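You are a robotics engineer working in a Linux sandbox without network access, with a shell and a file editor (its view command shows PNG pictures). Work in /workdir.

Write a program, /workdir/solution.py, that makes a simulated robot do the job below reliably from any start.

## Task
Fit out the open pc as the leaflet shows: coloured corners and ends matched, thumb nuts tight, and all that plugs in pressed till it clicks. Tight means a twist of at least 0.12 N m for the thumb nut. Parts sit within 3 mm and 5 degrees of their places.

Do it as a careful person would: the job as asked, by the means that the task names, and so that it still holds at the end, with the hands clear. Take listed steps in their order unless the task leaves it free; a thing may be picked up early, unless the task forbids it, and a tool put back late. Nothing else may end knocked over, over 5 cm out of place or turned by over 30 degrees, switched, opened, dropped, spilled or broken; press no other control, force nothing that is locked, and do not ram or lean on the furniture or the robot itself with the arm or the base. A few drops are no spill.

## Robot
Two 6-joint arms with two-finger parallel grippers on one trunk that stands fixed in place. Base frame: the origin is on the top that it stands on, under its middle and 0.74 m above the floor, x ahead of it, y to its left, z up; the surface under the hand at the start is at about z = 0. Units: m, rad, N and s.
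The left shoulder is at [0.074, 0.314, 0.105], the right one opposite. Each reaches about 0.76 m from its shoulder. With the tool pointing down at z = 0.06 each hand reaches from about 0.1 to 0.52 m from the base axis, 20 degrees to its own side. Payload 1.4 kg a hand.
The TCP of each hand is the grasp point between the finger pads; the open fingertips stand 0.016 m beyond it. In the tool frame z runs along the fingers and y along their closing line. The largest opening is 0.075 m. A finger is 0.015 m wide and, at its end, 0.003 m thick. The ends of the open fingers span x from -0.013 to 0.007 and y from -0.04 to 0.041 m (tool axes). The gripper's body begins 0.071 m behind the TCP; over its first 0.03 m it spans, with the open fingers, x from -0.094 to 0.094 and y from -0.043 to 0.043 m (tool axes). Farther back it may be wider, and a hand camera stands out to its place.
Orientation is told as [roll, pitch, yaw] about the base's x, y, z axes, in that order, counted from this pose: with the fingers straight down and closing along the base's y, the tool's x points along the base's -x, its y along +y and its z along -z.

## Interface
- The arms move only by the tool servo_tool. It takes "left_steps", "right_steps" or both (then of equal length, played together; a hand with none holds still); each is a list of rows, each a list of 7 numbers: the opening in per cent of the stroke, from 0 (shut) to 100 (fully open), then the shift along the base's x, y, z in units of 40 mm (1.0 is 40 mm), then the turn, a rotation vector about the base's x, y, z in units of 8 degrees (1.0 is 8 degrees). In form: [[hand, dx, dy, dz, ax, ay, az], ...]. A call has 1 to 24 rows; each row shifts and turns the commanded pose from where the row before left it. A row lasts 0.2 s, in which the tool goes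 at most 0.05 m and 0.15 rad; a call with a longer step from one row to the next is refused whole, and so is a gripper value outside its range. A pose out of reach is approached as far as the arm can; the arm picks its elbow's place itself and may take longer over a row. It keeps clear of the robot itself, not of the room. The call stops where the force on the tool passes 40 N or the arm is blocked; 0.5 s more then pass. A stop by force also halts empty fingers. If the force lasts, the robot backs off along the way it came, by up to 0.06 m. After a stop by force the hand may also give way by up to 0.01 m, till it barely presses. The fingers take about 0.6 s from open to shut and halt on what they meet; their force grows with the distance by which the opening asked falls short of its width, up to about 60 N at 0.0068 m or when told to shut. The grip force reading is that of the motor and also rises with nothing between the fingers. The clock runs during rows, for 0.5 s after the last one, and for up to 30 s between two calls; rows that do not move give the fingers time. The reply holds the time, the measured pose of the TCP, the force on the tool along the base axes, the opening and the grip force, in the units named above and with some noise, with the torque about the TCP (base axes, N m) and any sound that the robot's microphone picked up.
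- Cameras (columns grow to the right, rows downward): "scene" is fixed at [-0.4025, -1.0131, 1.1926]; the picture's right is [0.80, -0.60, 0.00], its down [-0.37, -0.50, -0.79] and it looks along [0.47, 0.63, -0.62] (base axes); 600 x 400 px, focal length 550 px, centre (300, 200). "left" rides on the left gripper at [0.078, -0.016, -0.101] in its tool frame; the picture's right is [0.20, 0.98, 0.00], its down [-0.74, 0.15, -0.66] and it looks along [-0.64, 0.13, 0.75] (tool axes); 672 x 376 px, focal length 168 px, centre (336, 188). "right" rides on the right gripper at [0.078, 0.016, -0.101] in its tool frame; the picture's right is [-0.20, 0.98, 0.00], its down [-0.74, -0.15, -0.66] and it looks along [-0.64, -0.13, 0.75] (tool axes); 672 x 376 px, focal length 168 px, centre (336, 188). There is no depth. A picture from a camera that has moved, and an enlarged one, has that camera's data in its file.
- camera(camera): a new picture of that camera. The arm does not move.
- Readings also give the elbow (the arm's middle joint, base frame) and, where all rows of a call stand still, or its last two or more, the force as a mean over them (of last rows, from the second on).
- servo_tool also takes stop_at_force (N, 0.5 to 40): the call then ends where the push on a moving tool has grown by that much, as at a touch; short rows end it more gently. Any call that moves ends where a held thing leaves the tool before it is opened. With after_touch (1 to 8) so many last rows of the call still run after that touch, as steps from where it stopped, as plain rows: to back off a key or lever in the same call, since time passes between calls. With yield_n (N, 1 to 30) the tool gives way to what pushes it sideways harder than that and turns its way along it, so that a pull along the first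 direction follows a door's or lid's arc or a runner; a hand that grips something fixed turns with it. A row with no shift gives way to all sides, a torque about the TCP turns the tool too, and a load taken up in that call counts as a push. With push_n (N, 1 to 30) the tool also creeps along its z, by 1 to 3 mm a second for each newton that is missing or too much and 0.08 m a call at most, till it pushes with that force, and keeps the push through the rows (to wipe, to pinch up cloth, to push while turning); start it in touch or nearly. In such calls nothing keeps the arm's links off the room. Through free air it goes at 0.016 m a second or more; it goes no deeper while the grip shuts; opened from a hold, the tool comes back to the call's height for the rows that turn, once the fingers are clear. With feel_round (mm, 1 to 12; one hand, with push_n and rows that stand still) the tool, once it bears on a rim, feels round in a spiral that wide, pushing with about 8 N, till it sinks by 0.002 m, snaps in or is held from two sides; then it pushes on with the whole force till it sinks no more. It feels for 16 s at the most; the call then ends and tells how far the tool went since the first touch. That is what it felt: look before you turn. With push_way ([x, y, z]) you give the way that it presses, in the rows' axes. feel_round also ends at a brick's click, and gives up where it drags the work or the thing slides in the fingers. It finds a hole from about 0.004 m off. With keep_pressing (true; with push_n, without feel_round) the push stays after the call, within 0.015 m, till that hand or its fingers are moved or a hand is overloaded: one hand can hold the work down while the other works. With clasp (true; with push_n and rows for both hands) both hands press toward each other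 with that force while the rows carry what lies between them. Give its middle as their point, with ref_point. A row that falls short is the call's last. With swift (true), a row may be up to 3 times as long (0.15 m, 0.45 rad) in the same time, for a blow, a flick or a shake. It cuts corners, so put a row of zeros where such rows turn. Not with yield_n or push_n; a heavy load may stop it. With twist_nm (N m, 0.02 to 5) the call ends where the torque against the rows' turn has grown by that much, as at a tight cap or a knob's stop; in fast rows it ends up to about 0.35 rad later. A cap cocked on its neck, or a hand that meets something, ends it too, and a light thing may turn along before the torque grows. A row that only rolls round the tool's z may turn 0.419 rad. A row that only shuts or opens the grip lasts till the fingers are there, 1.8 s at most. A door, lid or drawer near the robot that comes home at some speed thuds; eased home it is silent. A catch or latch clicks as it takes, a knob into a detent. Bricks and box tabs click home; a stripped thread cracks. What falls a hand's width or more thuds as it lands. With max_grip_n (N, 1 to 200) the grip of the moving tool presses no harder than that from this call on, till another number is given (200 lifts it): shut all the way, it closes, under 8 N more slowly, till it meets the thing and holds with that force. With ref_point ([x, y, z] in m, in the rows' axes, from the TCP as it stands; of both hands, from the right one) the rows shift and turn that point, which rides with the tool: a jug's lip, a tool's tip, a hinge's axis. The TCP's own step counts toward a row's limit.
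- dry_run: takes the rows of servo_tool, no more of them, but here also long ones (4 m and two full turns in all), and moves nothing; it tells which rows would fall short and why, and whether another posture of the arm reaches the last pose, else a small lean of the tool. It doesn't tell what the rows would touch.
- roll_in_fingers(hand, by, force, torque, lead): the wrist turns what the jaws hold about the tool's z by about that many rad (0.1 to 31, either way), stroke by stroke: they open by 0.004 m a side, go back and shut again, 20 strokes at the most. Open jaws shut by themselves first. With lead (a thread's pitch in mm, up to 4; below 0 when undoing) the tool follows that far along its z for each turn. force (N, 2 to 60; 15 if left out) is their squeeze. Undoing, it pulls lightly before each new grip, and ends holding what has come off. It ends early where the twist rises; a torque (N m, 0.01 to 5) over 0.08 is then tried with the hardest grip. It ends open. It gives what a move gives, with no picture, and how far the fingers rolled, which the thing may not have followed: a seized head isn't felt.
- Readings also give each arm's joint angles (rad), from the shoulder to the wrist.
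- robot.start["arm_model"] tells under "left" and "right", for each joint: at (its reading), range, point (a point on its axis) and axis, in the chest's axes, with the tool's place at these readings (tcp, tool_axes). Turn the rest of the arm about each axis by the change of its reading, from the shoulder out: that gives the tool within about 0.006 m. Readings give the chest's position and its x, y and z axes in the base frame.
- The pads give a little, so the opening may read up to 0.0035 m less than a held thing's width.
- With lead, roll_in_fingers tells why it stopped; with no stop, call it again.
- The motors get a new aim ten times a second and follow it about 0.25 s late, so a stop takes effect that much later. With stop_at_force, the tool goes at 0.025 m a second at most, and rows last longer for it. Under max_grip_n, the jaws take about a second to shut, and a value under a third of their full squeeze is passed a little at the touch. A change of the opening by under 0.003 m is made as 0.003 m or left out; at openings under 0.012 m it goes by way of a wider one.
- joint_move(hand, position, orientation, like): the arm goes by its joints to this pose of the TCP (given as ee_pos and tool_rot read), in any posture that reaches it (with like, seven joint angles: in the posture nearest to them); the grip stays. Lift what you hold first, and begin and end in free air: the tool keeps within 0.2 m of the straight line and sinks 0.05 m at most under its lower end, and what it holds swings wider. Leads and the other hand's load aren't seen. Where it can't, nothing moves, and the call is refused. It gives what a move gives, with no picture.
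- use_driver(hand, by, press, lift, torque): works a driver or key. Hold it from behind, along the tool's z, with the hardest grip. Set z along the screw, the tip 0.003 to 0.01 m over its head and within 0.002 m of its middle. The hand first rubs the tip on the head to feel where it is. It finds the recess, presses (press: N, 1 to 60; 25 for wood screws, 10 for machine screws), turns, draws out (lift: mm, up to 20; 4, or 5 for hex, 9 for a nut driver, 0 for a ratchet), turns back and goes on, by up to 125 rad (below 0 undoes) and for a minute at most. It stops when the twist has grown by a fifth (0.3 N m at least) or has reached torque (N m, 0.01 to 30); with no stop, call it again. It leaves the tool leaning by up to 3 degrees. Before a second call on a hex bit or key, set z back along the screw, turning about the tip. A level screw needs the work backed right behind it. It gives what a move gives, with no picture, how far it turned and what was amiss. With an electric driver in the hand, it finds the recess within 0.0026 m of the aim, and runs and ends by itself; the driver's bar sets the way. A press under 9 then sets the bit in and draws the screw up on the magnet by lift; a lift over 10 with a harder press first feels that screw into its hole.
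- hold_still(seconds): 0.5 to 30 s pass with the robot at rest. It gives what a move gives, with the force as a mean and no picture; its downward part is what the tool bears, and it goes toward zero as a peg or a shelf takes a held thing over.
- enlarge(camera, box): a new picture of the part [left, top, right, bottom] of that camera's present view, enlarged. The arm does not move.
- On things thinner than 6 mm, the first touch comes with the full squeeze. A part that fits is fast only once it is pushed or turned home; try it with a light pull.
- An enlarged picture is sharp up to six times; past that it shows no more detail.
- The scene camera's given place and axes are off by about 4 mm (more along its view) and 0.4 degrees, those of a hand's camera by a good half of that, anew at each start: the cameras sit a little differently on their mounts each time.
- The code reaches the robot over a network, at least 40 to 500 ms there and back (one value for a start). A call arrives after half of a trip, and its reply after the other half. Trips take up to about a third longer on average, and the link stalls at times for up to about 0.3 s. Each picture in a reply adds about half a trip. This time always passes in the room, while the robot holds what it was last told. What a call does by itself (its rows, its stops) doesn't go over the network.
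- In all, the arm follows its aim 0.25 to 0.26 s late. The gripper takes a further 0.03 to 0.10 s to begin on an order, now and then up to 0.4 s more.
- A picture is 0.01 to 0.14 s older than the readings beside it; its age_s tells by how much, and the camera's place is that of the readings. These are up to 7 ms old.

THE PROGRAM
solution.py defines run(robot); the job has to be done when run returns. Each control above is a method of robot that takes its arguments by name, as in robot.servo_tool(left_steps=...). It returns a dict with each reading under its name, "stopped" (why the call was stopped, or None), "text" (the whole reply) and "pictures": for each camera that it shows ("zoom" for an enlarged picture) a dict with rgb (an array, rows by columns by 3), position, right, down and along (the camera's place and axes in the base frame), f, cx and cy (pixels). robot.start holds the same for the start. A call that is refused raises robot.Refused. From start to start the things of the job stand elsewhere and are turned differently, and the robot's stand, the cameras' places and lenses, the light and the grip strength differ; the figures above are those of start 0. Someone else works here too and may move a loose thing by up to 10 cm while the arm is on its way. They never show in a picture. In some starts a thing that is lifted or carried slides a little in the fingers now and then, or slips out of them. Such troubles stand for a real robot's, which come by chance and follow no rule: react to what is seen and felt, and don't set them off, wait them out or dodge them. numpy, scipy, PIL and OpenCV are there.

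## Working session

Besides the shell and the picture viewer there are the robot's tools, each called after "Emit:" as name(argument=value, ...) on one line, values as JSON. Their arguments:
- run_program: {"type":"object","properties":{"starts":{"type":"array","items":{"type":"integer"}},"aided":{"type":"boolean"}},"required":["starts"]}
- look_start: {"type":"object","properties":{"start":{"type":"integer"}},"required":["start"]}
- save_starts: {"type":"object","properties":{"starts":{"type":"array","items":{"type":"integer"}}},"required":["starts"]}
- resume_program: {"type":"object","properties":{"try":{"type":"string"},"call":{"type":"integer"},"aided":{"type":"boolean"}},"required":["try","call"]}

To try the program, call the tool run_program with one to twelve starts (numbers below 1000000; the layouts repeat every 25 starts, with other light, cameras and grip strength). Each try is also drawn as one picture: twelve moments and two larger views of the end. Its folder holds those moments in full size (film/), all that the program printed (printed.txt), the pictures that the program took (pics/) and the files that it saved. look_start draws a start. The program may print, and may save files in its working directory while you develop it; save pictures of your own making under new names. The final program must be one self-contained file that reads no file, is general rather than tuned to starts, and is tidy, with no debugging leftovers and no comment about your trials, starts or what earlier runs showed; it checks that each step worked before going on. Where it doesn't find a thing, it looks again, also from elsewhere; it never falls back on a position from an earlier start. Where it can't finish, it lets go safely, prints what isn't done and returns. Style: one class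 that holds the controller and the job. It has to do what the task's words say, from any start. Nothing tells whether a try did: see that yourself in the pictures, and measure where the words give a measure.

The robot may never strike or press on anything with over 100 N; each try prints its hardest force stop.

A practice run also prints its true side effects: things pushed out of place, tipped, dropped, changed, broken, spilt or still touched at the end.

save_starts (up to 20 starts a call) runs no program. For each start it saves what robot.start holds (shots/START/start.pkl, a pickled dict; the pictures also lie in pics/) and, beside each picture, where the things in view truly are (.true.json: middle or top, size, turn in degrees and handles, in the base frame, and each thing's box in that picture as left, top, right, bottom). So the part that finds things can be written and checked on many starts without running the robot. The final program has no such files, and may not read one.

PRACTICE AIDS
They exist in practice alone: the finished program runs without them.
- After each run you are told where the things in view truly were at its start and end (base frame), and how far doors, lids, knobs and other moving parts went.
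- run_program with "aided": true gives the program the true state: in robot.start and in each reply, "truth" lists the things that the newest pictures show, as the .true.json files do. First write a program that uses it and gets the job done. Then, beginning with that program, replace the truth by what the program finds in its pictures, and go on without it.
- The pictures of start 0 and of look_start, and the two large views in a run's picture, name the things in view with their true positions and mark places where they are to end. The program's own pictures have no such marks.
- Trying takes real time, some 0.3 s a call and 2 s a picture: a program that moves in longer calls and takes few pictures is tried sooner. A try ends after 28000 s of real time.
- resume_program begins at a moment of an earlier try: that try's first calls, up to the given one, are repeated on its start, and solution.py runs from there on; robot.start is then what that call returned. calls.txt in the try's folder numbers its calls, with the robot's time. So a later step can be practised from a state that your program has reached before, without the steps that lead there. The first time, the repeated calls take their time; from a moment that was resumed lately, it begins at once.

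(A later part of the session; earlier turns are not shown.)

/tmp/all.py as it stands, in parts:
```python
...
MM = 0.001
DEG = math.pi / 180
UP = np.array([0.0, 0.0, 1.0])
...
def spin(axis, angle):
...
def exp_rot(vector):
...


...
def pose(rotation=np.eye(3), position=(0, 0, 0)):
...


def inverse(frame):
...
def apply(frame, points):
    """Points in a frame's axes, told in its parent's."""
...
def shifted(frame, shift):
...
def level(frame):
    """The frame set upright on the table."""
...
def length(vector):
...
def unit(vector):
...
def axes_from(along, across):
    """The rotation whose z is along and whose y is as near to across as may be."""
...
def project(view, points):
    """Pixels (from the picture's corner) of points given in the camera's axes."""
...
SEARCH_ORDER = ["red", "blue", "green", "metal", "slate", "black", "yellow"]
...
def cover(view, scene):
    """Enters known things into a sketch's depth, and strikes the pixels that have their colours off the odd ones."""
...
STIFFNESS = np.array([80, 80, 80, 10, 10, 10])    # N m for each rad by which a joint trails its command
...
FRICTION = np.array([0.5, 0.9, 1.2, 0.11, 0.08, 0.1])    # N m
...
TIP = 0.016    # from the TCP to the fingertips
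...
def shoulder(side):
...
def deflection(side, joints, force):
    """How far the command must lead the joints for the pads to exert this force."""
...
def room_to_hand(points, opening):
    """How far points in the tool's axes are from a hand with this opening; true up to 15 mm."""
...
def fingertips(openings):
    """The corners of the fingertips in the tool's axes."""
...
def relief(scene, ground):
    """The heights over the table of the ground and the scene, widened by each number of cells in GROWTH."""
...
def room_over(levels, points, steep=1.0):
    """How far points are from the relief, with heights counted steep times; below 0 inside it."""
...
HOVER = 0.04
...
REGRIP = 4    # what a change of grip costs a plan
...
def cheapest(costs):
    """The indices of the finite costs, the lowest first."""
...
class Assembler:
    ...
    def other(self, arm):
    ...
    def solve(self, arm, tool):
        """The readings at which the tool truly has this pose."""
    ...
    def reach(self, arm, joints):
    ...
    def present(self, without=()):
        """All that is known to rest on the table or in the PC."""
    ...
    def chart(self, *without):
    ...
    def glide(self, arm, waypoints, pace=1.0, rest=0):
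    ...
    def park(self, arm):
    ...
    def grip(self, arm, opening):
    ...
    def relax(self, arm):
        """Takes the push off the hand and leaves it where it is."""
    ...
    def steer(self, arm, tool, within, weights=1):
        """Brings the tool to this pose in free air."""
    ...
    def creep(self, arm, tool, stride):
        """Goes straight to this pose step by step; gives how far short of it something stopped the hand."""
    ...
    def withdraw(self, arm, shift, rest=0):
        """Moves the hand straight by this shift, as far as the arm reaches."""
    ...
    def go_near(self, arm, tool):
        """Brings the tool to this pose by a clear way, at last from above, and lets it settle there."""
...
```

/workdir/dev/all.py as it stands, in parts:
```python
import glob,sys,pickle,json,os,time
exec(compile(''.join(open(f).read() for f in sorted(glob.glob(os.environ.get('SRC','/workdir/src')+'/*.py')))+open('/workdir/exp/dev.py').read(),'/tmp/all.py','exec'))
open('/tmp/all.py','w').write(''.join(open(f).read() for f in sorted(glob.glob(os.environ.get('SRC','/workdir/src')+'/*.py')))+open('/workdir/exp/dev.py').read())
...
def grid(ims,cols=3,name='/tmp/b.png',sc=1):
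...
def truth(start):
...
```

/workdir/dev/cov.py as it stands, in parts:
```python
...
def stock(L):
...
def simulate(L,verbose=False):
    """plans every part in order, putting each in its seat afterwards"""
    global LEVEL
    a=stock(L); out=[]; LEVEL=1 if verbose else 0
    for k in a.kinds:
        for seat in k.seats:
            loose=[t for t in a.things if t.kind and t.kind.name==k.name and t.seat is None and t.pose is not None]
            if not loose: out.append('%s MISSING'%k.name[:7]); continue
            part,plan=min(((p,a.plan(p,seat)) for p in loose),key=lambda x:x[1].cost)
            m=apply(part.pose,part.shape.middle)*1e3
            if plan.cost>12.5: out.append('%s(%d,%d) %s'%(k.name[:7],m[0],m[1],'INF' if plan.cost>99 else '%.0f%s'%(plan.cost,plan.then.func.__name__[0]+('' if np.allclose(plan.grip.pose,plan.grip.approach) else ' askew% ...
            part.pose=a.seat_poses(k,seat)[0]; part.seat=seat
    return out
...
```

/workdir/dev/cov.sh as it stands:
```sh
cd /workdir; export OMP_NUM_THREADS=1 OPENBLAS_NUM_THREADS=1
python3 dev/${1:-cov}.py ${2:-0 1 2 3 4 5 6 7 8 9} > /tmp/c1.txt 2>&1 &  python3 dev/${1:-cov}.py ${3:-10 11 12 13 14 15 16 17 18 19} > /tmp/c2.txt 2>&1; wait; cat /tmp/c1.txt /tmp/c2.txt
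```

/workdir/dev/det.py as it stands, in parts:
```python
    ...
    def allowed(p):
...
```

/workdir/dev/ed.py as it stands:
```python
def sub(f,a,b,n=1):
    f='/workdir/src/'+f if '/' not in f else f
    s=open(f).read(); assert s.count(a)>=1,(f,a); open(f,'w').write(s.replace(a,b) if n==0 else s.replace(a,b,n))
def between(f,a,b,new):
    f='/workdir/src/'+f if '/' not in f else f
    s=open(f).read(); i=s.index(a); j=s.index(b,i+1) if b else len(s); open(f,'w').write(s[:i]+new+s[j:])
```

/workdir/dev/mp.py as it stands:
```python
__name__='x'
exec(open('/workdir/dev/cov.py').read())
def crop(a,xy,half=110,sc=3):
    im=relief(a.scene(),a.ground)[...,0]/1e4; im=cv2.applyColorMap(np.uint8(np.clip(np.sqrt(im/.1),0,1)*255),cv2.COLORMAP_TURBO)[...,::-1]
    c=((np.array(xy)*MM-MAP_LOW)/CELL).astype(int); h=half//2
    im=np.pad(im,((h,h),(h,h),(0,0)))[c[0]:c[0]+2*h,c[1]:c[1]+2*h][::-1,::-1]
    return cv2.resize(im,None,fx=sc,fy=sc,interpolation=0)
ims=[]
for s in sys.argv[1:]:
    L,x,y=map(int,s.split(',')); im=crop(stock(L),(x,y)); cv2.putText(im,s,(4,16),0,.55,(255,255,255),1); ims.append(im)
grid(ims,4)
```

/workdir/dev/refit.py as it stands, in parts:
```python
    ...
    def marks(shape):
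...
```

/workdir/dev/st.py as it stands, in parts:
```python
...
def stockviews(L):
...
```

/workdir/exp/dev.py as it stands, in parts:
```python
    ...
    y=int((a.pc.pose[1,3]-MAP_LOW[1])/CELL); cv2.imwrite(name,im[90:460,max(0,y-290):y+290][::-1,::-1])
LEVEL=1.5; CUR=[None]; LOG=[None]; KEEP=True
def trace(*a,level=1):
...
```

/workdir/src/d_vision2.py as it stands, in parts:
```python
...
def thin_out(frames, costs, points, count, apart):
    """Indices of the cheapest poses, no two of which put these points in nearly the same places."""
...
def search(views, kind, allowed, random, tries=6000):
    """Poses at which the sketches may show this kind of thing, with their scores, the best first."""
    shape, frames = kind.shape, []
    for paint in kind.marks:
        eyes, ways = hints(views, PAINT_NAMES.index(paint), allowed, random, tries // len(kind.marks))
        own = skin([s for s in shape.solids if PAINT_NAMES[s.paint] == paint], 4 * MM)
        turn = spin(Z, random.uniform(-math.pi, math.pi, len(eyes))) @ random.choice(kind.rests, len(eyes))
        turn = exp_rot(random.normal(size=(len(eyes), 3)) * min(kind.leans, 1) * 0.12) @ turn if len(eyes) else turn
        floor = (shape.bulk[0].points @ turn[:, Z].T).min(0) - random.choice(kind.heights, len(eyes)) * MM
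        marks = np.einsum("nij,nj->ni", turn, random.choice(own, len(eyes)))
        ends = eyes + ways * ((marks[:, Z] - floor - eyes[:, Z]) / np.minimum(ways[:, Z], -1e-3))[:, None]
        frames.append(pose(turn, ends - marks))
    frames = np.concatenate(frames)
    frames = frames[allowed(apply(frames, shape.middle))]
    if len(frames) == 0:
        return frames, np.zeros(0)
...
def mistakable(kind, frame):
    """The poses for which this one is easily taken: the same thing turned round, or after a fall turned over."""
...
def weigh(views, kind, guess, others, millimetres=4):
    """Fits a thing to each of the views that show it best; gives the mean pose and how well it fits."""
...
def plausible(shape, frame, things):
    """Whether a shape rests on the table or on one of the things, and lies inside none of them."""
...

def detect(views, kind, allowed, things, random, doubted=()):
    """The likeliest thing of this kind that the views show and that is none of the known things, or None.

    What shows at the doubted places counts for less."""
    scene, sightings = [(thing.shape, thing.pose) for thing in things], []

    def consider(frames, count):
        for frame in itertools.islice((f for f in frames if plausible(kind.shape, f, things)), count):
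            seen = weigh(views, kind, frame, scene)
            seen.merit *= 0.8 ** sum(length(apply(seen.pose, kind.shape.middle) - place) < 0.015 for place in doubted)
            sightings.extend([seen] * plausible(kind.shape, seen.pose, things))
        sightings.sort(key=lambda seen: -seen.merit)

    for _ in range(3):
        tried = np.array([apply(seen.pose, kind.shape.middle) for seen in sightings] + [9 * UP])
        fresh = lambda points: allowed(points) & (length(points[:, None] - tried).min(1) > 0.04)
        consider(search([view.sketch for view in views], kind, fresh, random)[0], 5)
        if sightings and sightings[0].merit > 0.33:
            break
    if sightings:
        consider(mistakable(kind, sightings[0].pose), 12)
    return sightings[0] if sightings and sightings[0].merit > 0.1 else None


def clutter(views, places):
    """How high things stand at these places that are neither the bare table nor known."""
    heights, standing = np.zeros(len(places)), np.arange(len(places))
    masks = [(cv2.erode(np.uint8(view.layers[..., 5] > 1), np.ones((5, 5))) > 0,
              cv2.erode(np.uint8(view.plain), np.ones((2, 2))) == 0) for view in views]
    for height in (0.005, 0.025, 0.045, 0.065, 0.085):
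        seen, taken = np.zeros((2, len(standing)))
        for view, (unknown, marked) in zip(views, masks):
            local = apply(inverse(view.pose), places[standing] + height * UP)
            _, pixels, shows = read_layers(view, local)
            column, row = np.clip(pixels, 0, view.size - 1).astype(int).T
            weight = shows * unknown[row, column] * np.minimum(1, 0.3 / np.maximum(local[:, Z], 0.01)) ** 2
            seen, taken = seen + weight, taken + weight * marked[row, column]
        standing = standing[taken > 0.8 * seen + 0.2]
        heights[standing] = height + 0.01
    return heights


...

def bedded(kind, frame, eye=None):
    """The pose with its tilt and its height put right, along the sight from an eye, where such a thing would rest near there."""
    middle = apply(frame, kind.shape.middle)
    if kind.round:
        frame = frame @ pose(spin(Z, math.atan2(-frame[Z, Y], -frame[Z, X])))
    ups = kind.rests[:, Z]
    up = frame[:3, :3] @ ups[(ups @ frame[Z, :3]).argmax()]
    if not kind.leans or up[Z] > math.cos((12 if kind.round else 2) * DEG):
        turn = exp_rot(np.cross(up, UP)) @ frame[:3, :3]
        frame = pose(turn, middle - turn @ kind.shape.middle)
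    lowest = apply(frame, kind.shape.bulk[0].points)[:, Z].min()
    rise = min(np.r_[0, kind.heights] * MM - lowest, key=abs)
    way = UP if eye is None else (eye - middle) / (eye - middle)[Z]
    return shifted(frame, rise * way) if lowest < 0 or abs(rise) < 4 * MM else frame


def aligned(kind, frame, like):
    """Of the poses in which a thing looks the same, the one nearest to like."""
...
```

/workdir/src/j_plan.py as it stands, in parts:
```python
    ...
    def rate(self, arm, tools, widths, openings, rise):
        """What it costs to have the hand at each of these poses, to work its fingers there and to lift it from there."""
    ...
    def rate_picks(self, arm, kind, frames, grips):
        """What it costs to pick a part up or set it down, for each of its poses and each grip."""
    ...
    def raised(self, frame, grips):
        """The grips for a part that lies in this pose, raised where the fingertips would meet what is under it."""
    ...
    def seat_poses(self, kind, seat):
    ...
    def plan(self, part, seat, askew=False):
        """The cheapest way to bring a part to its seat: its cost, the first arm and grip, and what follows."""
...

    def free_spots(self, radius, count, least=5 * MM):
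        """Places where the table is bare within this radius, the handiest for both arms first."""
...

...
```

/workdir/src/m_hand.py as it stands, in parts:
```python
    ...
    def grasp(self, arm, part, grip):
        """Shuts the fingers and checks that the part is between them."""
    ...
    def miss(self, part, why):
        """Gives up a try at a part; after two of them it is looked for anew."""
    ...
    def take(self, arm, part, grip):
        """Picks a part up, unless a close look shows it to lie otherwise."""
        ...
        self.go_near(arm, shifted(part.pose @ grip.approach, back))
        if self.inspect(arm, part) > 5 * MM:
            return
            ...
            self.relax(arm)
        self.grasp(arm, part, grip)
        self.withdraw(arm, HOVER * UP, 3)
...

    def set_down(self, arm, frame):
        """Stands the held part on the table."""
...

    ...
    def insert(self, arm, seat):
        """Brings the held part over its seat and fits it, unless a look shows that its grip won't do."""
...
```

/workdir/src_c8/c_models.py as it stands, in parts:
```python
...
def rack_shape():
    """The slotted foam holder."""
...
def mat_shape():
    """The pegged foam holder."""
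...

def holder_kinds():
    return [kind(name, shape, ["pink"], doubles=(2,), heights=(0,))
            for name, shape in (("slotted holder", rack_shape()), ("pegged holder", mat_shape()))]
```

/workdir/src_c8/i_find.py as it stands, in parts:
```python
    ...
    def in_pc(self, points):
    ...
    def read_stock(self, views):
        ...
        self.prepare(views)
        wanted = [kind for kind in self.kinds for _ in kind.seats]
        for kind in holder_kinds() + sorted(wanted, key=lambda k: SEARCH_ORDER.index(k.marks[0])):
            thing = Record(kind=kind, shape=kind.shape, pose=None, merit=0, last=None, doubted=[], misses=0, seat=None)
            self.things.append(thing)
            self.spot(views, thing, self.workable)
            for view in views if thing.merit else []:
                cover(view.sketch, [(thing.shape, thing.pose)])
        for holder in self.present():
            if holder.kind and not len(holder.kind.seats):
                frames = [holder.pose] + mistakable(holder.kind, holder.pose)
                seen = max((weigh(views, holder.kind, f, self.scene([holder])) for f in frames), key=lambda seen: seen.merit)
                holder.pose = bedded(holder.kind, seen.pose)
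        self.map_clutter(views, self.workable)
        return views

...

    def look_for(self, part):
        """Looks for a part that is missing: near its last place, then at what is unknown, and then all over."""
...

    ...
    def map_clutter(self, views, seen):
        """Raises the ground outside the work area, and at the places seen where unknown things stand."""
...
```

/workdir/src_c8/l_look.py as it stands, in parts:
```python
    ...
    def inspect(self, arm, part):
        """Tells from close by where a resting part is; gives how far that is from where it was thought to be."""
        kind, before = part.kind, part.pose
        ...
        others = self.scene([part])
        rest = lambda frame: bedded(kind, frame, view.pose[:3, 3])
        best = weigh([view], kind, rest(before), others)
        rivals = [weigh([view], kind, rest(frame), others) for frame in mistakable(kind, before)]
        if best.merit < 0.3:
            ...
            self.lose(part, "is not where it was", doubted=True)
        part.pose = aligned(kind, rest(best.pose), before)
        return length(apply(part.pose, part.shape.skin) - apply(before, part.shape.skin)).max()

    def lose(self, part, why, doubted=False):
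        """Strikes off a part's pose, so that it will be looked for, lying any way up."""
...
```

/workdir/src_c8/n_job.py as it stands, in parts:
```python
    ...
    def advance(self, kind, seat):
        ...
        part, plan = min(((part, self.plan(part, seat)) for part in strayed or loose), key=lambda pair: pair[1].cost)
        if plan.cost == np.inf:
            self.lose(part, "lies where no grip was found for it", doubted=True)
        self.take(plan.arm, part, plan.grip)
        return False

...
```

```bash
cd /workdir && python3 - <<'EOF'
import sys; sys.path.insert(0,'dev')
from ed import *
# holders and homes
between('c_models.py','def holder_kinds',None,'''def holder_kinds():
    return [kind(name, shape, ["pink"], doubles=(2,), heights=(0,))
            for name, shape in (("slotted holder", rack_shape()), ("pegged holder", mat_shape()))]


def homes_of(holder, part):
    """The poses, in a holder's axes, of the places that it has for such a part."""
    places = {("slotted holder", "memory module"): [(-117.5, 0, 11, -90), (-73.5, 0, 11, -90)],
              ("slotted holder", "disk drive"): [(117, 0, 8, -90), (70.5, 0, 8, -90)],
              ("pegged holder", "processor"): [(-55.5, -22, 20, 90)],
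              ("pegged holder", "case fan"): [(49.5, -26, 8, 0)]}.get((holder.kind.name, part.kind.name), [])
    return [pose(spin(Z, place[3] * DEG), np.array(place[:3]) * MM) for place in places]
''')
between('i_find.py','        for holder in self.present():','    def look_for(self','''        for holder in self.holders():
            self.settle_holder(views, holder)
        self.map_clutter(views, self.workable)
        return views

    def holders(self):
        return [thing for thing in self.present() if thing.kind and not len(thing.kind.seats)]

    def settle_holder(self, views, holder):
        """Lets the parts that wait in a holder tell which way round it lies."""
        told = [level(part.pose @ inverse(home)) for part in self.present() if part.kind for home in homes_of(holder, part)]
        frames = np.array([holder.pose] + told)
        corners = apply(frames, [holder.shape.low, holder.shape.high])
        votes = (length(corners[:, None] - corners).max(-1) < 0.015).sum(1)
        seen = weigh(views, holder.kind, frames[votes.argmax()], self.scene([holder]))
        holder.pose = bedded(holder.kind, seen.pose)

    def spot(self, views, thing, allowed):
        """Enters where the views show a thing that is missing, if they show it better than any before."""
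        possible = lambda points: allowed(points) & (~self.in_pc(points) | (thing.kind.leans > 1))
        homes = [holder.pose @ home for holder in self.holders() for home in homes_of(holder, thing)]
        seen = detect(views, thing.kind, possible, self.present([thing]), self.random, homes, thing.doubted)
        thing.seen = seen  #dbg
        if seen and seen.merit > thing.merit:
            thing.pose, thing.merit = bedded(thing.kind, seen.pose), seen.merit

''')
between('d_vision2.py','def detect(','def clutter(','''def detect(views, kind, allowed, things, random, likely=(), doubted=()):
    """The likeliest thing of this kind that the views show and that is none of the known things, or None.

    What shows in the likely poses counts for more, and what shows at the doubted places for less."""
    scene, sightings = [(thing.shape, thing.pose) for thing in things], []
    marked = [(apply(frame, kind.shape.middle), 1.6) for frame in likely] + [(place, 0.8) for place in doubted]

    def consider(frames, count):
        for frame in itertools.islice((f for f in frames if plausible(kind.shape, f, things)), count):
            seen = weigh(views, kind, frame, scene)
            middle = apply(seen.pose, kind.shape.middle)
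            seen.merit *= math.prod(worth for place, worth in marked if length(middle - place) < 0.015)
            sightings.extend([seen] * plausible(kind.shape, seen.pose, things))
        sightings.sort(key=lambda seen: -seen.merit)

    for k in range(3):
        tried = np.array([apply(seen.pose, kind.shape.middle) for seen in sightings] + [9 * UP])
        fresh = lambda points: allowed(points) & (length(points[:, None] - tried).min(1) > 0.04)
        consider(search([view.sketch for view in views], kind, fresh, random)[0], 5)
        consider(likely, 0 if k else len(likely))
        if sightings and sightings[0].merit > 0.33:
            break
    if sightings:
        consider(mistakable(kind, sightings[0].pose), 12)
    return sightings[0] if sightings and sightings[0].merit > 0.1 else None


''')
sub('d_vision2.py','''        turn = exp_rot(random.normal(size=(len(eyes), 3)) * min(kind.leans, 1) * 0.12) @ turn if len(eyes) else turn''',
'''        lean = random.normal(size=(len(eyes), 3)) * random.choice([(0,), (0.12,), (0.05, 0.15, 0.45)][kind.leans], (len(eyes), 1))
        turn = exp_rot(lean) @ turn if len(eyes) else turn''')
sub('d_vision2.py','random, tries // len(kind.marks))','random, tries * max(kind.leans, 1) // len(kind.marks))')
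# 4: inspect
sub('l_look.py','''        """Tells from close by where a resting part is; gives how far that is from where it was thought to be."""''','''        """Tells from close by where a resting part is; gives its pose as this hand sees it, or None where it lies far off."""''')
sub('l_look.py','''        rest = lambda frame: bedded(kind, frame, view.pose[:3, 3])
        best = weigh([view], kind, rest(before), others)
        rivals = [weigh([view], kind, rest(frame), others) for frame in mistakable(kind, before)]''','''        best = weigh([view], kind, before, others)
        rivals = [weigh([view], kind, bedded(kind, frame), others) for frame in mistakable(kind, before)]''')
sub('l_look.py','''        part.pose = aligned(kind, rest(best.pose), before)
        return length(apply(part.pose, part.shape.skin) - apply(before, part.shape.skin)).max()''','''        part.pose = aligned(kind, bedded(kind, best.pose), before)
        if length(apply(part.pose, part.shape.skin) - apply(before, part.shape.skin)).max() < 5 * MM:
            return shifted(part.pose, (apply(best.pose, part.shape.middle) - apply(part.pose, part.shape.middle)))
        return None''')
between('d_vision2.py','def bedded(','    middle = apply(frame','''def bedded(kind, frame):
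    """The pose with its tilt and its height put right, where such a thing would rest near there."""
''')
sub('d_vision2.py','''    way = UP if eye is None else (eye - middle) / (eye - middle)[Z]
    return shifted(frame, rise * way) if lowest < 0 or abs(rise) < 4 * MM else frame''','''    return shifted(frame, rise * UP) if lowest < 0 or abs(rise) < 4 * MM else frame''')
between('m_hand.py','        if self.inspect(arm, part) > 5 * MM:','        self.grasp(arm, part, grip)','''        lay = self.inspect(arm, part)
        if lay is None:
            return
        self.chart(part)
        tool = lay @ grip.approach
        self.steer(arm, shifted(tool, 0.75 * back), 1.5 * MM)
        tips = apply(part.pose @ grip.approach, fingertips(arm.opening))
        low = apply(part.pose, part.kind.skin)[:, Z].max() < tips[:, Z].min() + 0.014
        beyond = 4 * MM * (low and room_over(self.levels, tips, 9).min() < 4 * MM)
        if self.creep(arm, shifted(tool, -beyond * unit(back)), 8 * MM) > 3.5 * MM + beyond:
            self.miss(part, "could not be got at")
        if beyond:
            self.relax(arm)
''')
# shove
sub('j_plan.py','    def free_spots(','''    def plan_shove(self, part):
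        """The cheapest way to slide a part under or before the shut fingertips to where it is easy to pick up."""
        kind, middle, points = part.kind, apply(part.pose, part.shape.middle), apply(part.pose, part.shape.skin)
        self.chart(part)
        ways = (self.pc.pose[:3, :3] @ spin(Z, np.arange(0, 360, 7.5) * DEG))[..., X]
        shifts = ways[:, None] * np.arange(0, 0.16, 0.005)[:, None]
        core = points + 3 * MM * (unit((middle - points) * [1, 1, 0]) + UP)
        room = room_over(self.levels, core + shifts[..., None, :], 9)
        free = np.minimum.accumulate((room < 0).sum(-1) <= (room[0, 0] < 0).sum(), 1) & (length(shifts) > 0.015)
        shifts, costs = shifts[free], 12 * length(shifts[free]) - 100 * np.clip(room[free].min(-1), 0, 0.02)
        shifts = shifts[thin_out(pose(position=shifts), costs, np.zeros((1, 3)), 24, 0.035)]
        best = Record(cost=np.inf)
        if len(shifts) == 0:
            return best
        grips = self.raised(part.pose, kind.grips)
        onward = np.min([self.rate_picks(arm, kind, shifted(part.pose, shifts), grips).min(1) for arm in self.arms], 0)
        onward += 2 * REGRIP + 12 * length(shifts)
        turns = axes_from(self.random.normal([0, 0, -1.2], [0.7, 0.7, 0], (400, 3)), self.random.normal(size=(400, 3)))
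        top = middle * [1, 1, 0] - room_over(relief([(part.shape, part.pose)], 0 * self.ground), middle * [1, 1, 0]) * UP
        for k in cheapest(onward)[:10]:
            way = unit(shifts[k])
            near = length(np.cross(way, points - middle)[:, Z:]) < 0.012
            rear = middle * [1, 1, 0] + (points[:, Z].min() + 4 * MM) * UP - way * (((middle - points[near]) @ way).max(initial=0) + 0.011)
            for tip, shift, extra in [(rear, shifts[k] + 6 * MM * way, 0)] + [(top, shifts[k], 1)] * (not kind.round):
                tools = pose(turns, tip - TIP * turns[..., Z])
                tools = tools[extra | (room_to_hand(apply(inverse(tools), points), 0).min(1) > 3 * MM)]
                for arm in self.arms if onward[k] < best.cost and len(tools) else []:
                    stations = shifted(tools, np.linspace(0, 1, 4)[:, None, None] * shift).reshape(-1, 4, 4)
                    costs = self.rate(arm, stations, *np.zeros((2, len(stations))), 0.5 * HOVER).reshape(4, -1).max(0)
                    costs += onward[k] + extra + 2 * (1 + tools[:, Z, Z]) + 9 * (FORCE_MODE[0] == 1 - extra)  #dbg
                    if costs.min() < best.cost:
                        best = Record(cost=costs.min(), arm=arm, tool=tools[costs.argmin()], shift=shift)
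        trace('shove', kind.name, 'cost %.1f' % best.cost, *([best.arm.name, 'tip', apply(best.tool, TIP * UP) / MM, 'tilt %.0f' % (math.acos(-best.tool[Z, Z]) / DEG), best.shift / MM] if best.cost < 99 else []))  #dbg
        return best

    def free_spots(''')
sub('m_hand.py','    def set_down(','''    def shove(self, arm, part, tool, shift):
        """Sets the shut fingertips down in this pose and slides a part along with them, unless it lies otherwise."""
        self.chart()
        self.park(self.other(arm))
        self.grip(arm, 0)
        before = part.pose
        self.go_near(arm, shifted(tool, 0.5 * HOVER * UP))
        lay = self.inspect(arm, part)
        if lay is None:
            return
        tool = shifted(tool, apply(lay, part.shape.middle) - apply(before, part.shape.middle))
        if self.creep(arm, shifted(tool, -7 * MM * UP), 5 * MM) > 11 * MM:
            self.miss(part, "could not be got at")
        start = self.tool(arm)
        joints = self.solve(arm, shifted(start, np.linspace(0, 1, 9)[:, None] * shift))
        leads = FRICTION / STIFFNESS * np.tanh(np.gradient(joints, axis=0) / 0.003)
        leads += deflection(arm.side, joints, 2 * unit(shift) - 4 * UP) + arm.droop
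        try:
            self.glide(arm, joints + leads, 0.15)
        finally:
            trace('shoved', (self.tool(arm) - start)[:3, 3] / MM, 'of', shift / MM, 'F', arm.force)  #dbg
            part.pose = shifted(part.pose, (self.tool(arm) - start)[:3, 3] * [1, 1, 0])
        self.relax(arm)
        self.withdraw(arm, HOVER * UP, 3)
        self.look_for(part, moved=True)

    def set_down(''')
sub('n_job.py','''        if plan.cost == np.inf:
            self.lose(part, "lies where no grip was found for it", doubted=True)
        self.take(plan.arm, part, plan.grip)
''','''        low = np.ptp(apply(part.pose, part.shape.skin)[:, Z]) < 0.03 or plan.cost == np.inf
        aside = self.plan_shove(part) if low and plan.cost > 3 * REGRIP else plan
        if aside.cost + REGRIP < plan.cost:
            self.shove(aside.arm, part, aside.tool, aside.shift)
        elif plan.cost < np.inf:
            self.take(plan.arm, part, plan.grip)
        else:
            self.lose(part, "lies where no grip was found for it", doubted=True)
''')
sub('/workdir/exp/dev.py','LEVEL=1.5;','FORCE_MODE=[None]; LEVEL=1.5;')
sub('/workdir/dev/cov.py',"            part.pose=a.seat_poses(k,seat)[0]","""            if plan.cost>12:
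                t=time.time(); s=a.plan_shove(part); out.append('shove %.0f'%s.cost+(' %s z%.0f tilt%.0f %s t%.0f'%(s.arm.name[0],apply(s.tool,TIP*UP)[2]*1e3,math.acos(-s.tool[2,2])/DEG,np.round(s.shift[:2]*1e3),time.time()-t) if s.cost<99 else ''))
            part.pose=a.seat_poses(k,seat)[0]""")
EOF
dev/cov.sh st "10 12 13 15" "16 18 19 17"; dev/cov.sh cov "2 7 10 11 13" "14 16 17 18"
```

```text
10 slo -9 | peg -89 t29
12 slo 0 | peg -91 | thumb 0.20 ok t33
13 slo -3 | peg -77 | proce 0.14 ok t31
15 slo -1 | peg -52 | netwo 0.20 ok | thumb 0.20 ?[513. 264.  14.] | MISS thumb nut [ 461. -109.    8.] t34
16 slo 1 | peg -90 t25
18 slo 1 | peg -85 | small 0.16 ok | netwo 0.15 ?[677. 147.  16.] | thumb 0.19 ok | thumb 0.16 ?[164. 297.   7.] | MISS thumb nut [498. 134.   8.] | MISS network card [218. 516.  39.] t36
19 slo 10 | peg -89 | graph 0.19 ok | thumb 0.14 ok t35
17 slo -6 | peg -91 t29
2 graphic(516,142) 18h askew6 | shove inf t10
7 graphic(449,266) 13h askew6 | shove inf t7
10 network(426,466) 14h askew8 | shove inf t8
11 thumb n(663,104) INF | shove inf t11
13 graphic(515,142) INF | shove inf t7
14 thumb n(140,283) 20h askew29 | shove 11 l z4 tilt34 [ 48. -59.] t8 | graphic(492,493) 14h askew6 | shove inf t25
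16  t8
17 thumb n(165,-427) 14h askew26 | shove 10 r z4 tilt14 [ 11. -45.] t3 | disk dr(486,132) 13h | shove inf t13
18 thumb n(133,322) INF | shove inf | network(663,175) INF | shove inf | graphic(57,600) 13h | shove inf t16
```

```bash
cd /workdir && cat > /tmp/h.py <<'EOF'
__name__='x'
exec(open('/workdir/dev/cov.py').read())
def dbg(L,name,xy):
    self=a=stock(L); part=min((t for t in a.things if t.kind and t.kind.name.startswith(name) and t.pose is not None),key=lambda t:length(t.pose[:2,3]*1e3-xy))
    for t in a.things:
        if t.kind and t is not part and len(t.kind.seats) and t.kind.name in [k.name for k in a.kinds[:[k.name for k in a.kinds].index(part.kind.name)]]: t.pose=a.seat_poses(t.kind,t.kind.seats[0])[0]
    kind, middle, points = part.kind, apply(part.pose, part.shape.middle), apply(part.pose, part.shape.skin)
    self.chart(part)
    ways = (self.pc.pose[:3, :3] @ spin(Z, np.arange(0, 360, 7.5) * DEG))[..., X]
    shifts = ways[:, None] * np.arange(0, 0.16, 0.005)[:, None]
    core = points + 3 * MM * (unit((middle - points) * [1, 1, 0]) + UP)
    room = room_over(self.levels, core + shifts[..., None, :], 9)
    free = np.minimum.accumulate((room < 0).sum(-1) <= (room[0, 0] < 0).sum(), 1) & (length(shifts) > 0.015)
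    print(L,name,len(points),'coll0',(room[0,0]<0).sum(),'free',free.sum(1))
    shifts, costs = shifts[free], 12 * length(shifts[free]) - 100 * np.clip(room[free].min(-1), 0, 0.02)
    shifts = shifts[thin_out(pose(position=shifts), costs, np.zeros((1, 3)), 24, 0.035)]
    if len(shifts):
        grips = self.raised(part.pose, kind.grips)
        onward = np.min([self.rate_picks(arm, kind, shifted(part.pose, shifts), grips).min(1) for arm in self.arms], 0)
        print(np.c_[shifts[:,:2]*1e3,onward].T)
dbg(2,'graph',(516,142)); dbg(13,'graph',(515,142)); dbg(11,'thumb',(663,104)); dbg(18,'thumb',(133,322))
EOF
python3 /tmp/h.py; python3 dev/mp.py 2,515,143 13,515,143 14,492,493 7,449,266 18,133,322 11,600,105 10,426,466 17,486,132; grep -h -A12 '"thumb nut' shots/11/pics/000_scene.true.json | grep -A3 centre | tr -d ' \n' | cut -c1-400
```

```text
2 graph 266 coll0 2 free [ 0  0  0  0  0  1  1  2  1  4  7 14  9  0  0  0  0  0  0  0  0  0  0  0  0  0  0  0  0  0  0  0  0  0  0  0 14 19  8  3  2  1  1  1  0  0  0  0]
[[  5.7   6.5   6.4   8.   12.7]
 [ 13.9 -24.1  49.6 -59.5 -94.2]
 [  inf   inf   4.1   inf   inf]]
13 graph 266 coll0 0 free [0 0 0 0 1 1 0 2 3 3 5 4 3 8 2 0 0 0 0 0 0 0 0 0 0 0 0 0 0 0 0 0 0 0 0 1 6 7 6 4 2 1 0 1 1 0 0 0]
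[[  4.3   2.6  -5.2]
 [ 14.4 -24.9  49.7]
 [  inf   inf   inf]]
11 thumb 58 coll0 0 free [28 28 28 28 14 11  8  7  6  5  5  4  4  4  4  4  5  6  6  8 10 15 14 12 11 12 27 28 28 28 28 28 28 28 28 28 28 28 28 28 28 28 28 28 28 28 28 28]
[[  20.   -18.5    4.6   39.7  -48.3  -33.4   54.5   26.9   -9.   -64.6   77.3   63.7  -44.9   86.9   13.2  -79.2  -29.6   57.6  115.    99.7  -76.   115.4   -0.    92.1]
 [   0.    -7.7  -34.7  -30.4   12.9  -43.7    7.3  -64.6  -69.4  -26.9  -20.6  -63.5  -78.    23.4  -99.1  -61.  -111.1  -99.5    0.2  -57.4  -99.3   48.    30.   -91.8]
 [   inf    inf    inf    inf    inf    inf    inf    inf    inf    inf    inf    inf    1.5    inf    inf    2.     inf    inf    inf    inf    2.1    inf    inf    inf]]
18 thumb 58 coll0 21 free [19 19 19 19 22 24 29 29 24 23 22 21 22 21 22 28 28 29 28 28  0  0  0  0  0  0  0  0  0  0  0  0  0  0  0  0  0  0  0  0  0  0 28 23 22 21 19 18]
[[  27.3    3.8   53.6   50.1   51.2   16.8   55.1   78.9  -14.9  -69.    80.5   84.3  -24.4  -34.5   84.8  -69.3   24.6 -106.1   88.6  109.8]
 [  12.5   39.8  -12.3   41.4  -47.7   73.1   77.4   13.3   88.8  110.2  -74.9  -31.4   17.4   55.1   53.1   49.3  107.2   98.8   95.2 -102.2]
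 [   2.     2.1    2.     1.8    inf    1.8    1.8    1.9    2.     2.8    inf    2.3    inf    inf    2.     inf    2.2    inf    2.9    inf]]
{"time_s":0.0,"things":[{"name":"processor","centre":[0.261,0.146,0.023],"size":[0.038,0.038,0.005],"yaw":-90.0,"tilt":0,"foot_top_z":[0.02,0.025],"box":[347,172,362,185]},{"name":"largeheatsink","centre":[0.401,0.146,0.018],"size":[0.09,0.09,0.035],"yaw":-91.0,"tilt":0,"foot_top_z":[0.0,0.035],"box":[297,150,338,178]},{"name":"powersupply","centre":[0.519,0.106,0.028],"size":[0.05,0.085,0.055],"y
```

View /tmp/b.png

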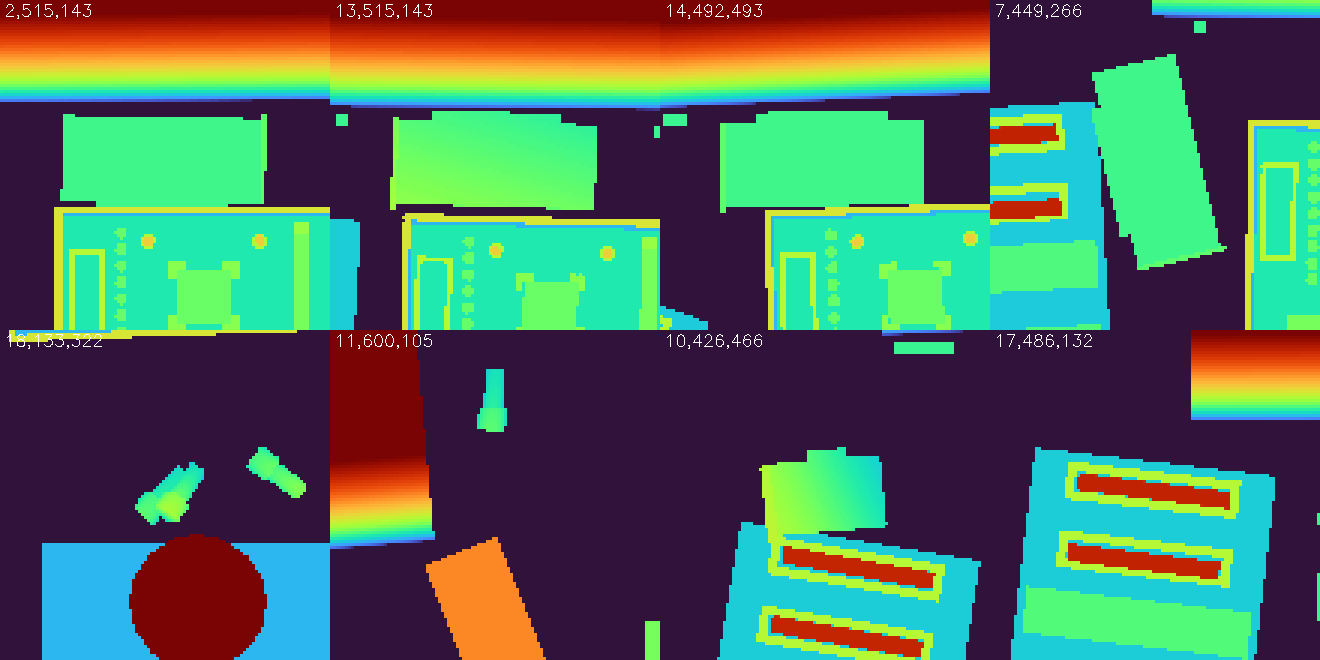

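```bash
cd /workdir && python3 - <<'EOF'
import sys; sys.path.insert(0,'dev')
from ed import *
between('j_plan.py','    def plan_shove(','    def free_spots(','''    def easier_places(self, part):
        """Shifts by which a part can slide over the table, and what it then costs to pick it up."""
        shape = part.shape
        ways = (self.pc.pose[:3, :3] @ spin(Z, np.arange(0, 360, 5) * DEG))[..., X]
        shifts = ways[:, None] * np.arange(0, 0.16, 0.005)[:, None]
        core = apply(part.pose, np.clip(shape.skin, *np.sort([shape.low + 5 * MM, shape.high - 5 * MM], 0)))
        solid = cv2.morphologyEx(self.ground, cv2.MORPH_OPEN, np.ones((7, 7)))
        room = room_over(relief(self.scene([part]), solid), core + shifts[..., None, :], 9)
        free = np.minimum.accumulate((room < 0).sum(-1) <= (room[0, 0] < 0).sum(), 1) & (length(shifts) > 0.015)
        shifts, costs = shifts[free], 12 * length(shifts[free]) - 100 * np.clip(np.percentile(room[free], 10, -1), 0, 0.025)
        shifts = shifts[thin_out(pose(position=shifts), costs, np.zeros((1, 3)), 30, 0.025)]
        if len(shifts) == 0:
            return shifts, np.zeros(0)
        frames, grips = shifted(part.pose, shifts), self.raised(part.pose, part.kind.grips)
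        return shifts, np.min([self.rate_picks(arm, part.kind, frames, grips).min(1) for arm in self.arms], 0)

    def plan_shove(self, part):
        """The cheapest way to slide a part, under the shut fingertips or before them, to where it is easy to pick up."""
        self.chart(part)
        middle, points = apply(part.pose, part.shape.middle), apply(part.pose, part.shape.skin)
        foot = middle * [1, 1, 0]
        top = foot - room_over(relief([(part.shape, part.pose)], 0 * self.ground), foot) * UP
        shifts, onward = self.easier_places(part)
        onward = onward + 2 * REGRIP + 12 * length(shifts)
        turns = axes_from(self.random.normal([0, 0, -1], [0.8, 0.8, 0], (4000, 3)), self.random.normal(size=(4000, 3)))
        best = Record(cost=np.inf)
        for k, arm in itertools.product(cheapest(onward)[:8], self.arms):
            way = unit(shifts[k])
            behind = ((middle - points) @ way)[np.abs(np.cross(way, points - middle)[:, Z]) < 0.012].max(initial=0)
            rear = foot + (points[:, Z].min() + 5 * MM) * UP - (behind + 0.011) * way
            for tip, shift in [(rear, shifts[k] + 6 * MM * way)] + [(top, shifts[k])] * (not part.kind.round):
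                tools = pose(turns, tip - TIP * turns[..., Z])
                tools = tools[self.reach(arm, self.solve(arm, tools)) > 0.03][:500 * int(onward[k] + 2 < best.cost)]
                tools = tools[(tip is top) | (room_to_hand(apply(inverse(tools), points), 0).min(1) > 3 * MM)]
                costs = 2 * (1 + tools[:, Z, Z]) + onward[k] + (tip is top)
                costs += 9 * (FORCE_MODE[0] == (tip is rear))  #dbg
                for share in (0, 1, 0.33, 0.67):
                    left = np.isfinite(costs)
                    if left.any():
                        costs[left] += self.rate(arm, shifted(tools[left], share * shift), *np.zeros((2, left.sum())), 0.01) / 4
                if costs.min(initial=np.inf) < best.cost:
                    best = Record(cost=costs.min(), arm=arm, tool=tools[costs.argmin()], shift=shift)
        trace('shove', part.kind.name, 'cost %.1f' % best.cost, *([best.arm.name, 'tip', apply(best.tool, TIP * UP) / MM, 'tilt %.0f' % (math.acos(-best.tool[Z, Z]) / DEG), best.shift / MM] if best.cost < 99 else []))  #dbg
        return best

''')
EOF
dev/cov.sh cov "2 7 10 11 13" "14 16 17 18"
```

```text
2 graphic(516,142) 18h askew6 | shove 11 l z5 tilt8 [ 3. 41.] t0 t9
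7 graphic(449,266) 13h askew6 | shove 11 l z5 tilt15 [24. -9.] t0 t7
10 network(426,466) 14h askew8 | shove 10 l z18 tilt1 [25.  2.] t1 t8
11 thumb n(663,104) INF | shove inf t11
13 graphic(515,142) INF | shove 13 l z5 tilt13 [  3. -46.] t0 t7
14 thumb n(140,283) 20h askew29 | shove 10 l z5 tilt11 [ 18. -84.] t4 | graphic(492,493) 14h askew3 | shove 11 l z5 tilt2 [-3. 86.] t1 t21
16  t8
17 thumb n(165,-427) 14h askew26 | shove 10 r z5 tilt9 [-21. -35.] t2 | disk dr(486,132) 13h | shove inf t13
18 thumb n(133,322) INF | shove inf | network(663,175) INF | shove inf | graphic(57,600) 13h | shove 10 l z20 tilt6 [18.  9.] t1 t18
```

```bash
cd /workdir && python3 - <<'EOF'
import sys; sys.path.insert(0,'dev')
from ed import *
sub('j_plan.py','''        shifts, costs = shifts[free], 12 * length(shifts[free]) - 100 * np.clip(np.percentile(room[free], 10, -1), 0, 0.025)
        shifts = shifts[thin_out(pose(position=shifts), costs, np.zeros((1, 3)), 30, 0.025)]
        if len(shifts) == 0:
            return shifts, np.zeros(0)
        frames, grips = shifted(part.pose, shifts), self.raised(part.pose, part.kind.grips)
        return shifts, np.min([self.rate_picks(arm, part.kind, frames, grips).min(1) for arm in self.arms], 0)
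''','''        shifts, costs = shifts[free], 10 * length(shifts[free]) + 2 - 80 * np.clip(room[free], 0, 0.025).mean(-1)
        kept = thin_out(pose(position=shifts), costs, np.zeros((1, 3)), 30, 0.025)
        frames, grips = shifted(part.pose, shifts[kept]), self.raised(part.pose, part.kind.grips)
        picks = [self.rate_picks(arm, part.kind, frames, grips) for arm in self.arms] if len(kept) else np.zeros((2, 0, 4))
        return shifts[kept], costs[kept] + np.sort(np.hstack(picks))[:, :4].mean(1)
''')
sub('j_plan.py','''        onward = onward + 2 * REGRIP + 12 * length(shifts)
''','''        onward += 2 * REGRIP
''')
EOF
cat > /tmp/h.py <<'EOF'
__name__='x'
exec(open('/workdir/dev/st.py').read())
for L in (11,18,15):
    print(L,[(u['name'][:7],np.round(np.array(u['centre'])*1e3).tolist(),u.get('tilt')) for u in truth(L) if 'nut' in u['name'] or 'card' in u['name'] or 'leaf' in u['name']])
ims=[]
for L,pts in ((18,[(218,516,39),(498,134,8),(133,322,7)]),(15,[(461,-109,8),(513,264,14)]),(11,[(663,104,7)])):
    a,V=stockviews(L)
    for p in pts:
        p=np.array(p)*1e-3
        def sc(v):
            l=apply(inverse(v.pose),p); px=project(v,l[None])[0]
            return v.f/l[2]*(l[2]>0)*((px>25)&(px<v.size-25)).all()
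        for v in sorted(V,key=lambda v:-sc(v))[:2]:
            px=project(v,apply(inverse(v.pose),p)[None])[0]; r=max(20,0.06*sc(v))
            im=cv2.resize(cv2.getRectSubPix(v.rgb,(int(2*r),int(2*r)),tuple(map(float,px))),(250,250))[::-1,::-1]
            im=np.ascontiguousarray((255*(im/255.)**.7).astype(np.uint8)); cv2.putText(im,'%d %s %d'%(L,np.round(p*1e3).astype(int),sc(v)),(3,14),0,.45,(255,255,0),1); ims.append(im)
grid(ims,4)
EOF
python3 /tmp/h.py
```

```text
11 [('thumb n', [55.0, 167.0, 8.0], 83), ('thumb n', [176.0, 298.0, 8.0], 83), ('thumb n', [661.0, 100.0, 8.0], 83), ('graphic', [170.0, 617.0, 8.0], 90), ('network', [164.0, 480.0, 6.0], 90)]
18 [('thumb n', [154.0, 318.0, 8.0], 83), ('thumb n', [348.0, -113.0, 8.0], 83), ('thumb n', [498.0, 134.0, 8.0], 83), ('thumb n', [163.0, 247.0, 8.0], 83), ('graphic', [92.0, 596.0, 13.0], 98), ('network', [218.0, 516.0, 39.0], 0)]
15 [('thumb n', [177.0, 64.0, 8.0], 83), ('thumb n', [461.0, -109.0, 8.0], 83), ('thumb n', [508.0, -80.0, 8.0], 83), ('thumb n', [485.0, -400.0, 8.0], 83), ('graphic', [193.0, 350.0, 8.0], 90), ('network', [570.0, 327.0, 6.0], 90)]
```

View /tmp/b.png

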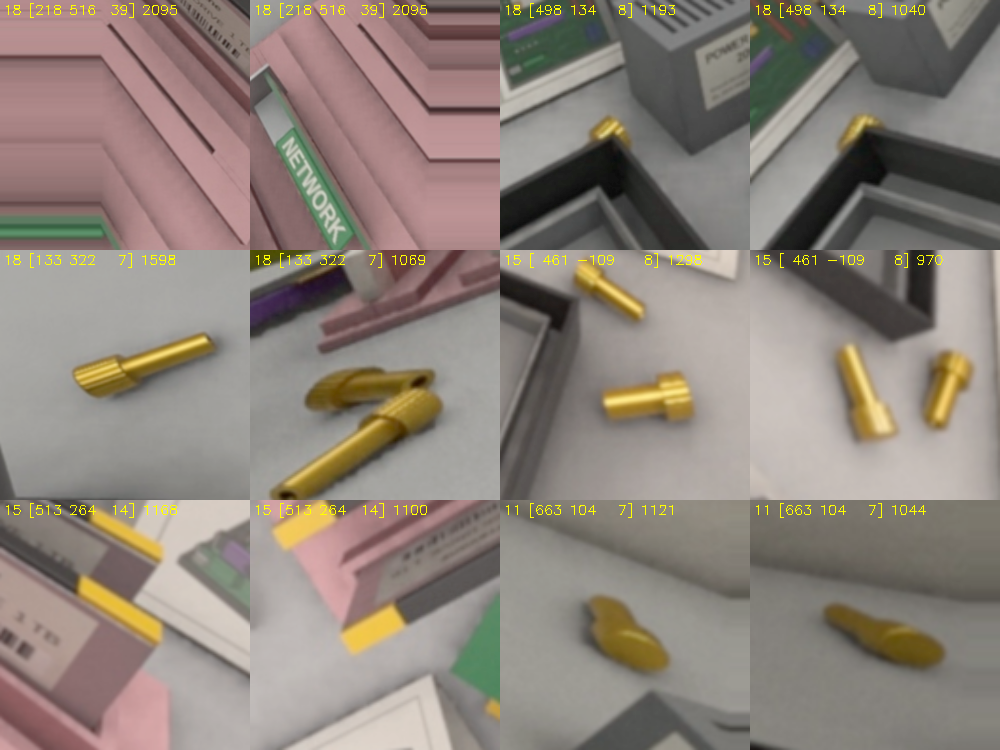

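```bash
cd /workdir && python3 - <<'EOF'
import sys; sys.path.insert(0,'dev')
from ed import *
sub('c_models.py','''              ("pegged holder", "processor")''','''              ("slotted holder", "network card"): [(-28, 0, 10, 0)],
              ("slotted holder", "graphics card"): [(28, 0, 10, 0)],
              ("pegged holder", "processor")''')
between('i_find.py','        wanted = [kind','        self.map_clutter(views, self.workable)','''        wanted = [kind for kind in self.kinds for _ in kind.seats]
        wanted.sort(key=lambda kind: (SEARCH_ORDER.index(kind.marks[0]), -length(kind.shape.high - kind.shape.low)))
        sought = [Record(kind=kind, shape=kind.shape, pose=None, merit=0, last=None, doubted=[], misses=0, seat=None)
                  for kind in holder_kinds() + wanted]
        self.things += sought
        for sure in (MM, 0.22):
            for thing in (thing for thing in sought if thing.merit < sure):
                self.spot(views, thing, self.workable)
                for view in views if thing.merit else []:
                    cover(view.sketch, [(thing.shape, thing.pose)])
            for holder in self.holders():
                self.settle_holder(views, holder)
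''')
sub('i_find.py','for sure in (MM, 0.22):','for sure in (0.01, 0.22):')
sub('j_plan.py','''        return shifts[kept], costs[kept] + np.sort(np.hstack(picks))[:, :4].mean(1)
''','''        remote = lambda frames: np.min([length(frames[..., :3, 3] - shoulder(side)) for side in (1, -1)], 0)
        nearer = np.where(remote(frames) < remote(part.pose) - 0.02, 40 * remote(frames), np.inf) if remote(part.pose) > 0.55 else np.inf
        return shifts[kept], costs[kept] + np.minimum(np.sort(np.hstack(picks))[:, :4].mean(1), nearer)
''')
sub('j_plan.py','''[(top, shifts[k])] * (not part.kind.round):''','''[(top, shifts[k])] * int(not rolls):''')
sub('j_plan.py','''            rear = foot +''','''            rolls = part.kind.round and abs(way @ part.pose[:3, Z]) < 0.95
            rear = foot +''')
sub('j_plan.py','cheapest(onward)[:8]','cheapest(onward)[:12]')
EOF
dev/cov.sh st "15 19 11 2 3 7 9" "18 13 14 12 10 16 17"; dev/cov.sh cov "2 7 10 11 13" "14 15 17 18 19"
```

```text
Traceback (most recent call last):
  File "/workdir/dev/st.py", line 30, in <module>
    a,V=stockviews(L); t=time.time(); a.clutter*=0; a.read_stock(V); print(L,verdict(a,L),'t%.0f'%(time.time()-t),flush=True)
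                                                                             ~~~~~~~^^^^^
  File "/workdir/dev/st.py", line 25, in verdict
    if (e>.022 and len([u for u in T if u['name'].endswith(t.kind.name)])>=len(t.kind.seats)) or t.seen.merit<.2: out.append('%s %.2f %s'%(t.kind.name[:5],t.seen.merit,'ok' if e<.022 else '?%s'%np.round(mid(t)*1e3)))
                                                                                                 ^^^^^^^^^^^^
AttributeError: 'NoneType' object has no attribute 'merit'
18 slo 1 | peg -85 | proce 0.18 ok | thumb 0.20 ok | thumb 0.16 ?[168. 297.   7.] | MISS thumb nut [498. 134.   8.] t46
13 slo -3 | peg -77 | graph 0.19 ok | proce 0.14 ok t35
14 slo -19 | peg -87 | thumb 0.25 ?[147. 214.  26.] | MISS thumb nut [158. 235.   8.] t28
12 slo 0 | peg -91 t36
10 slo -9 | peg -89 | graph 0.12 ok t34
16 slo 1 | peg -90 t19
17 slo -6 | peg -91 | proce 0.13 ok t30
2 graphic(516,142) 18h askew6 | shove inf t8
7 graphic(449,266) 13h askew6 | shove 12 l z5 tilt15 [24. -9.] t0 t6
10 network(425,465) 15h askew14 | shove 10 l z18 tilt2 [19. -7.] t1 t7
11 thumb n(663,104) INF | shove inf t10
13 graphic(512,149) 16h askew10 | shove inf t6
14 thumb n(139,280) 18h askew23 | shove 10 l z5 tilt24 [  9. -70.] t4 | graphic(492,494) 13h | shove 12 l z5 tilt12 [-3. 76.] t1 t17
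15 network(570,318) 13h askew9 | shove 11 l z24 tilt20 [ 2. 15.] t1 t8
17 thumb n(167,-426) 14h askew15 | shove 9 r z5 tilt3 [-32. -52.] t2 | disk dr(486,132) 13h | shove inf t10
18 thumb n(136,309) 18h askew16 | shove 12 l z5 tilt27 [ -20. -145.] t4 | thumb n(133,322) 19h askew21 | shove 10 l z5 tilt34 [25. 32.] t3 | shove 12 l z21 tilt9 [61. 66.] t1 t19
19  t5
```

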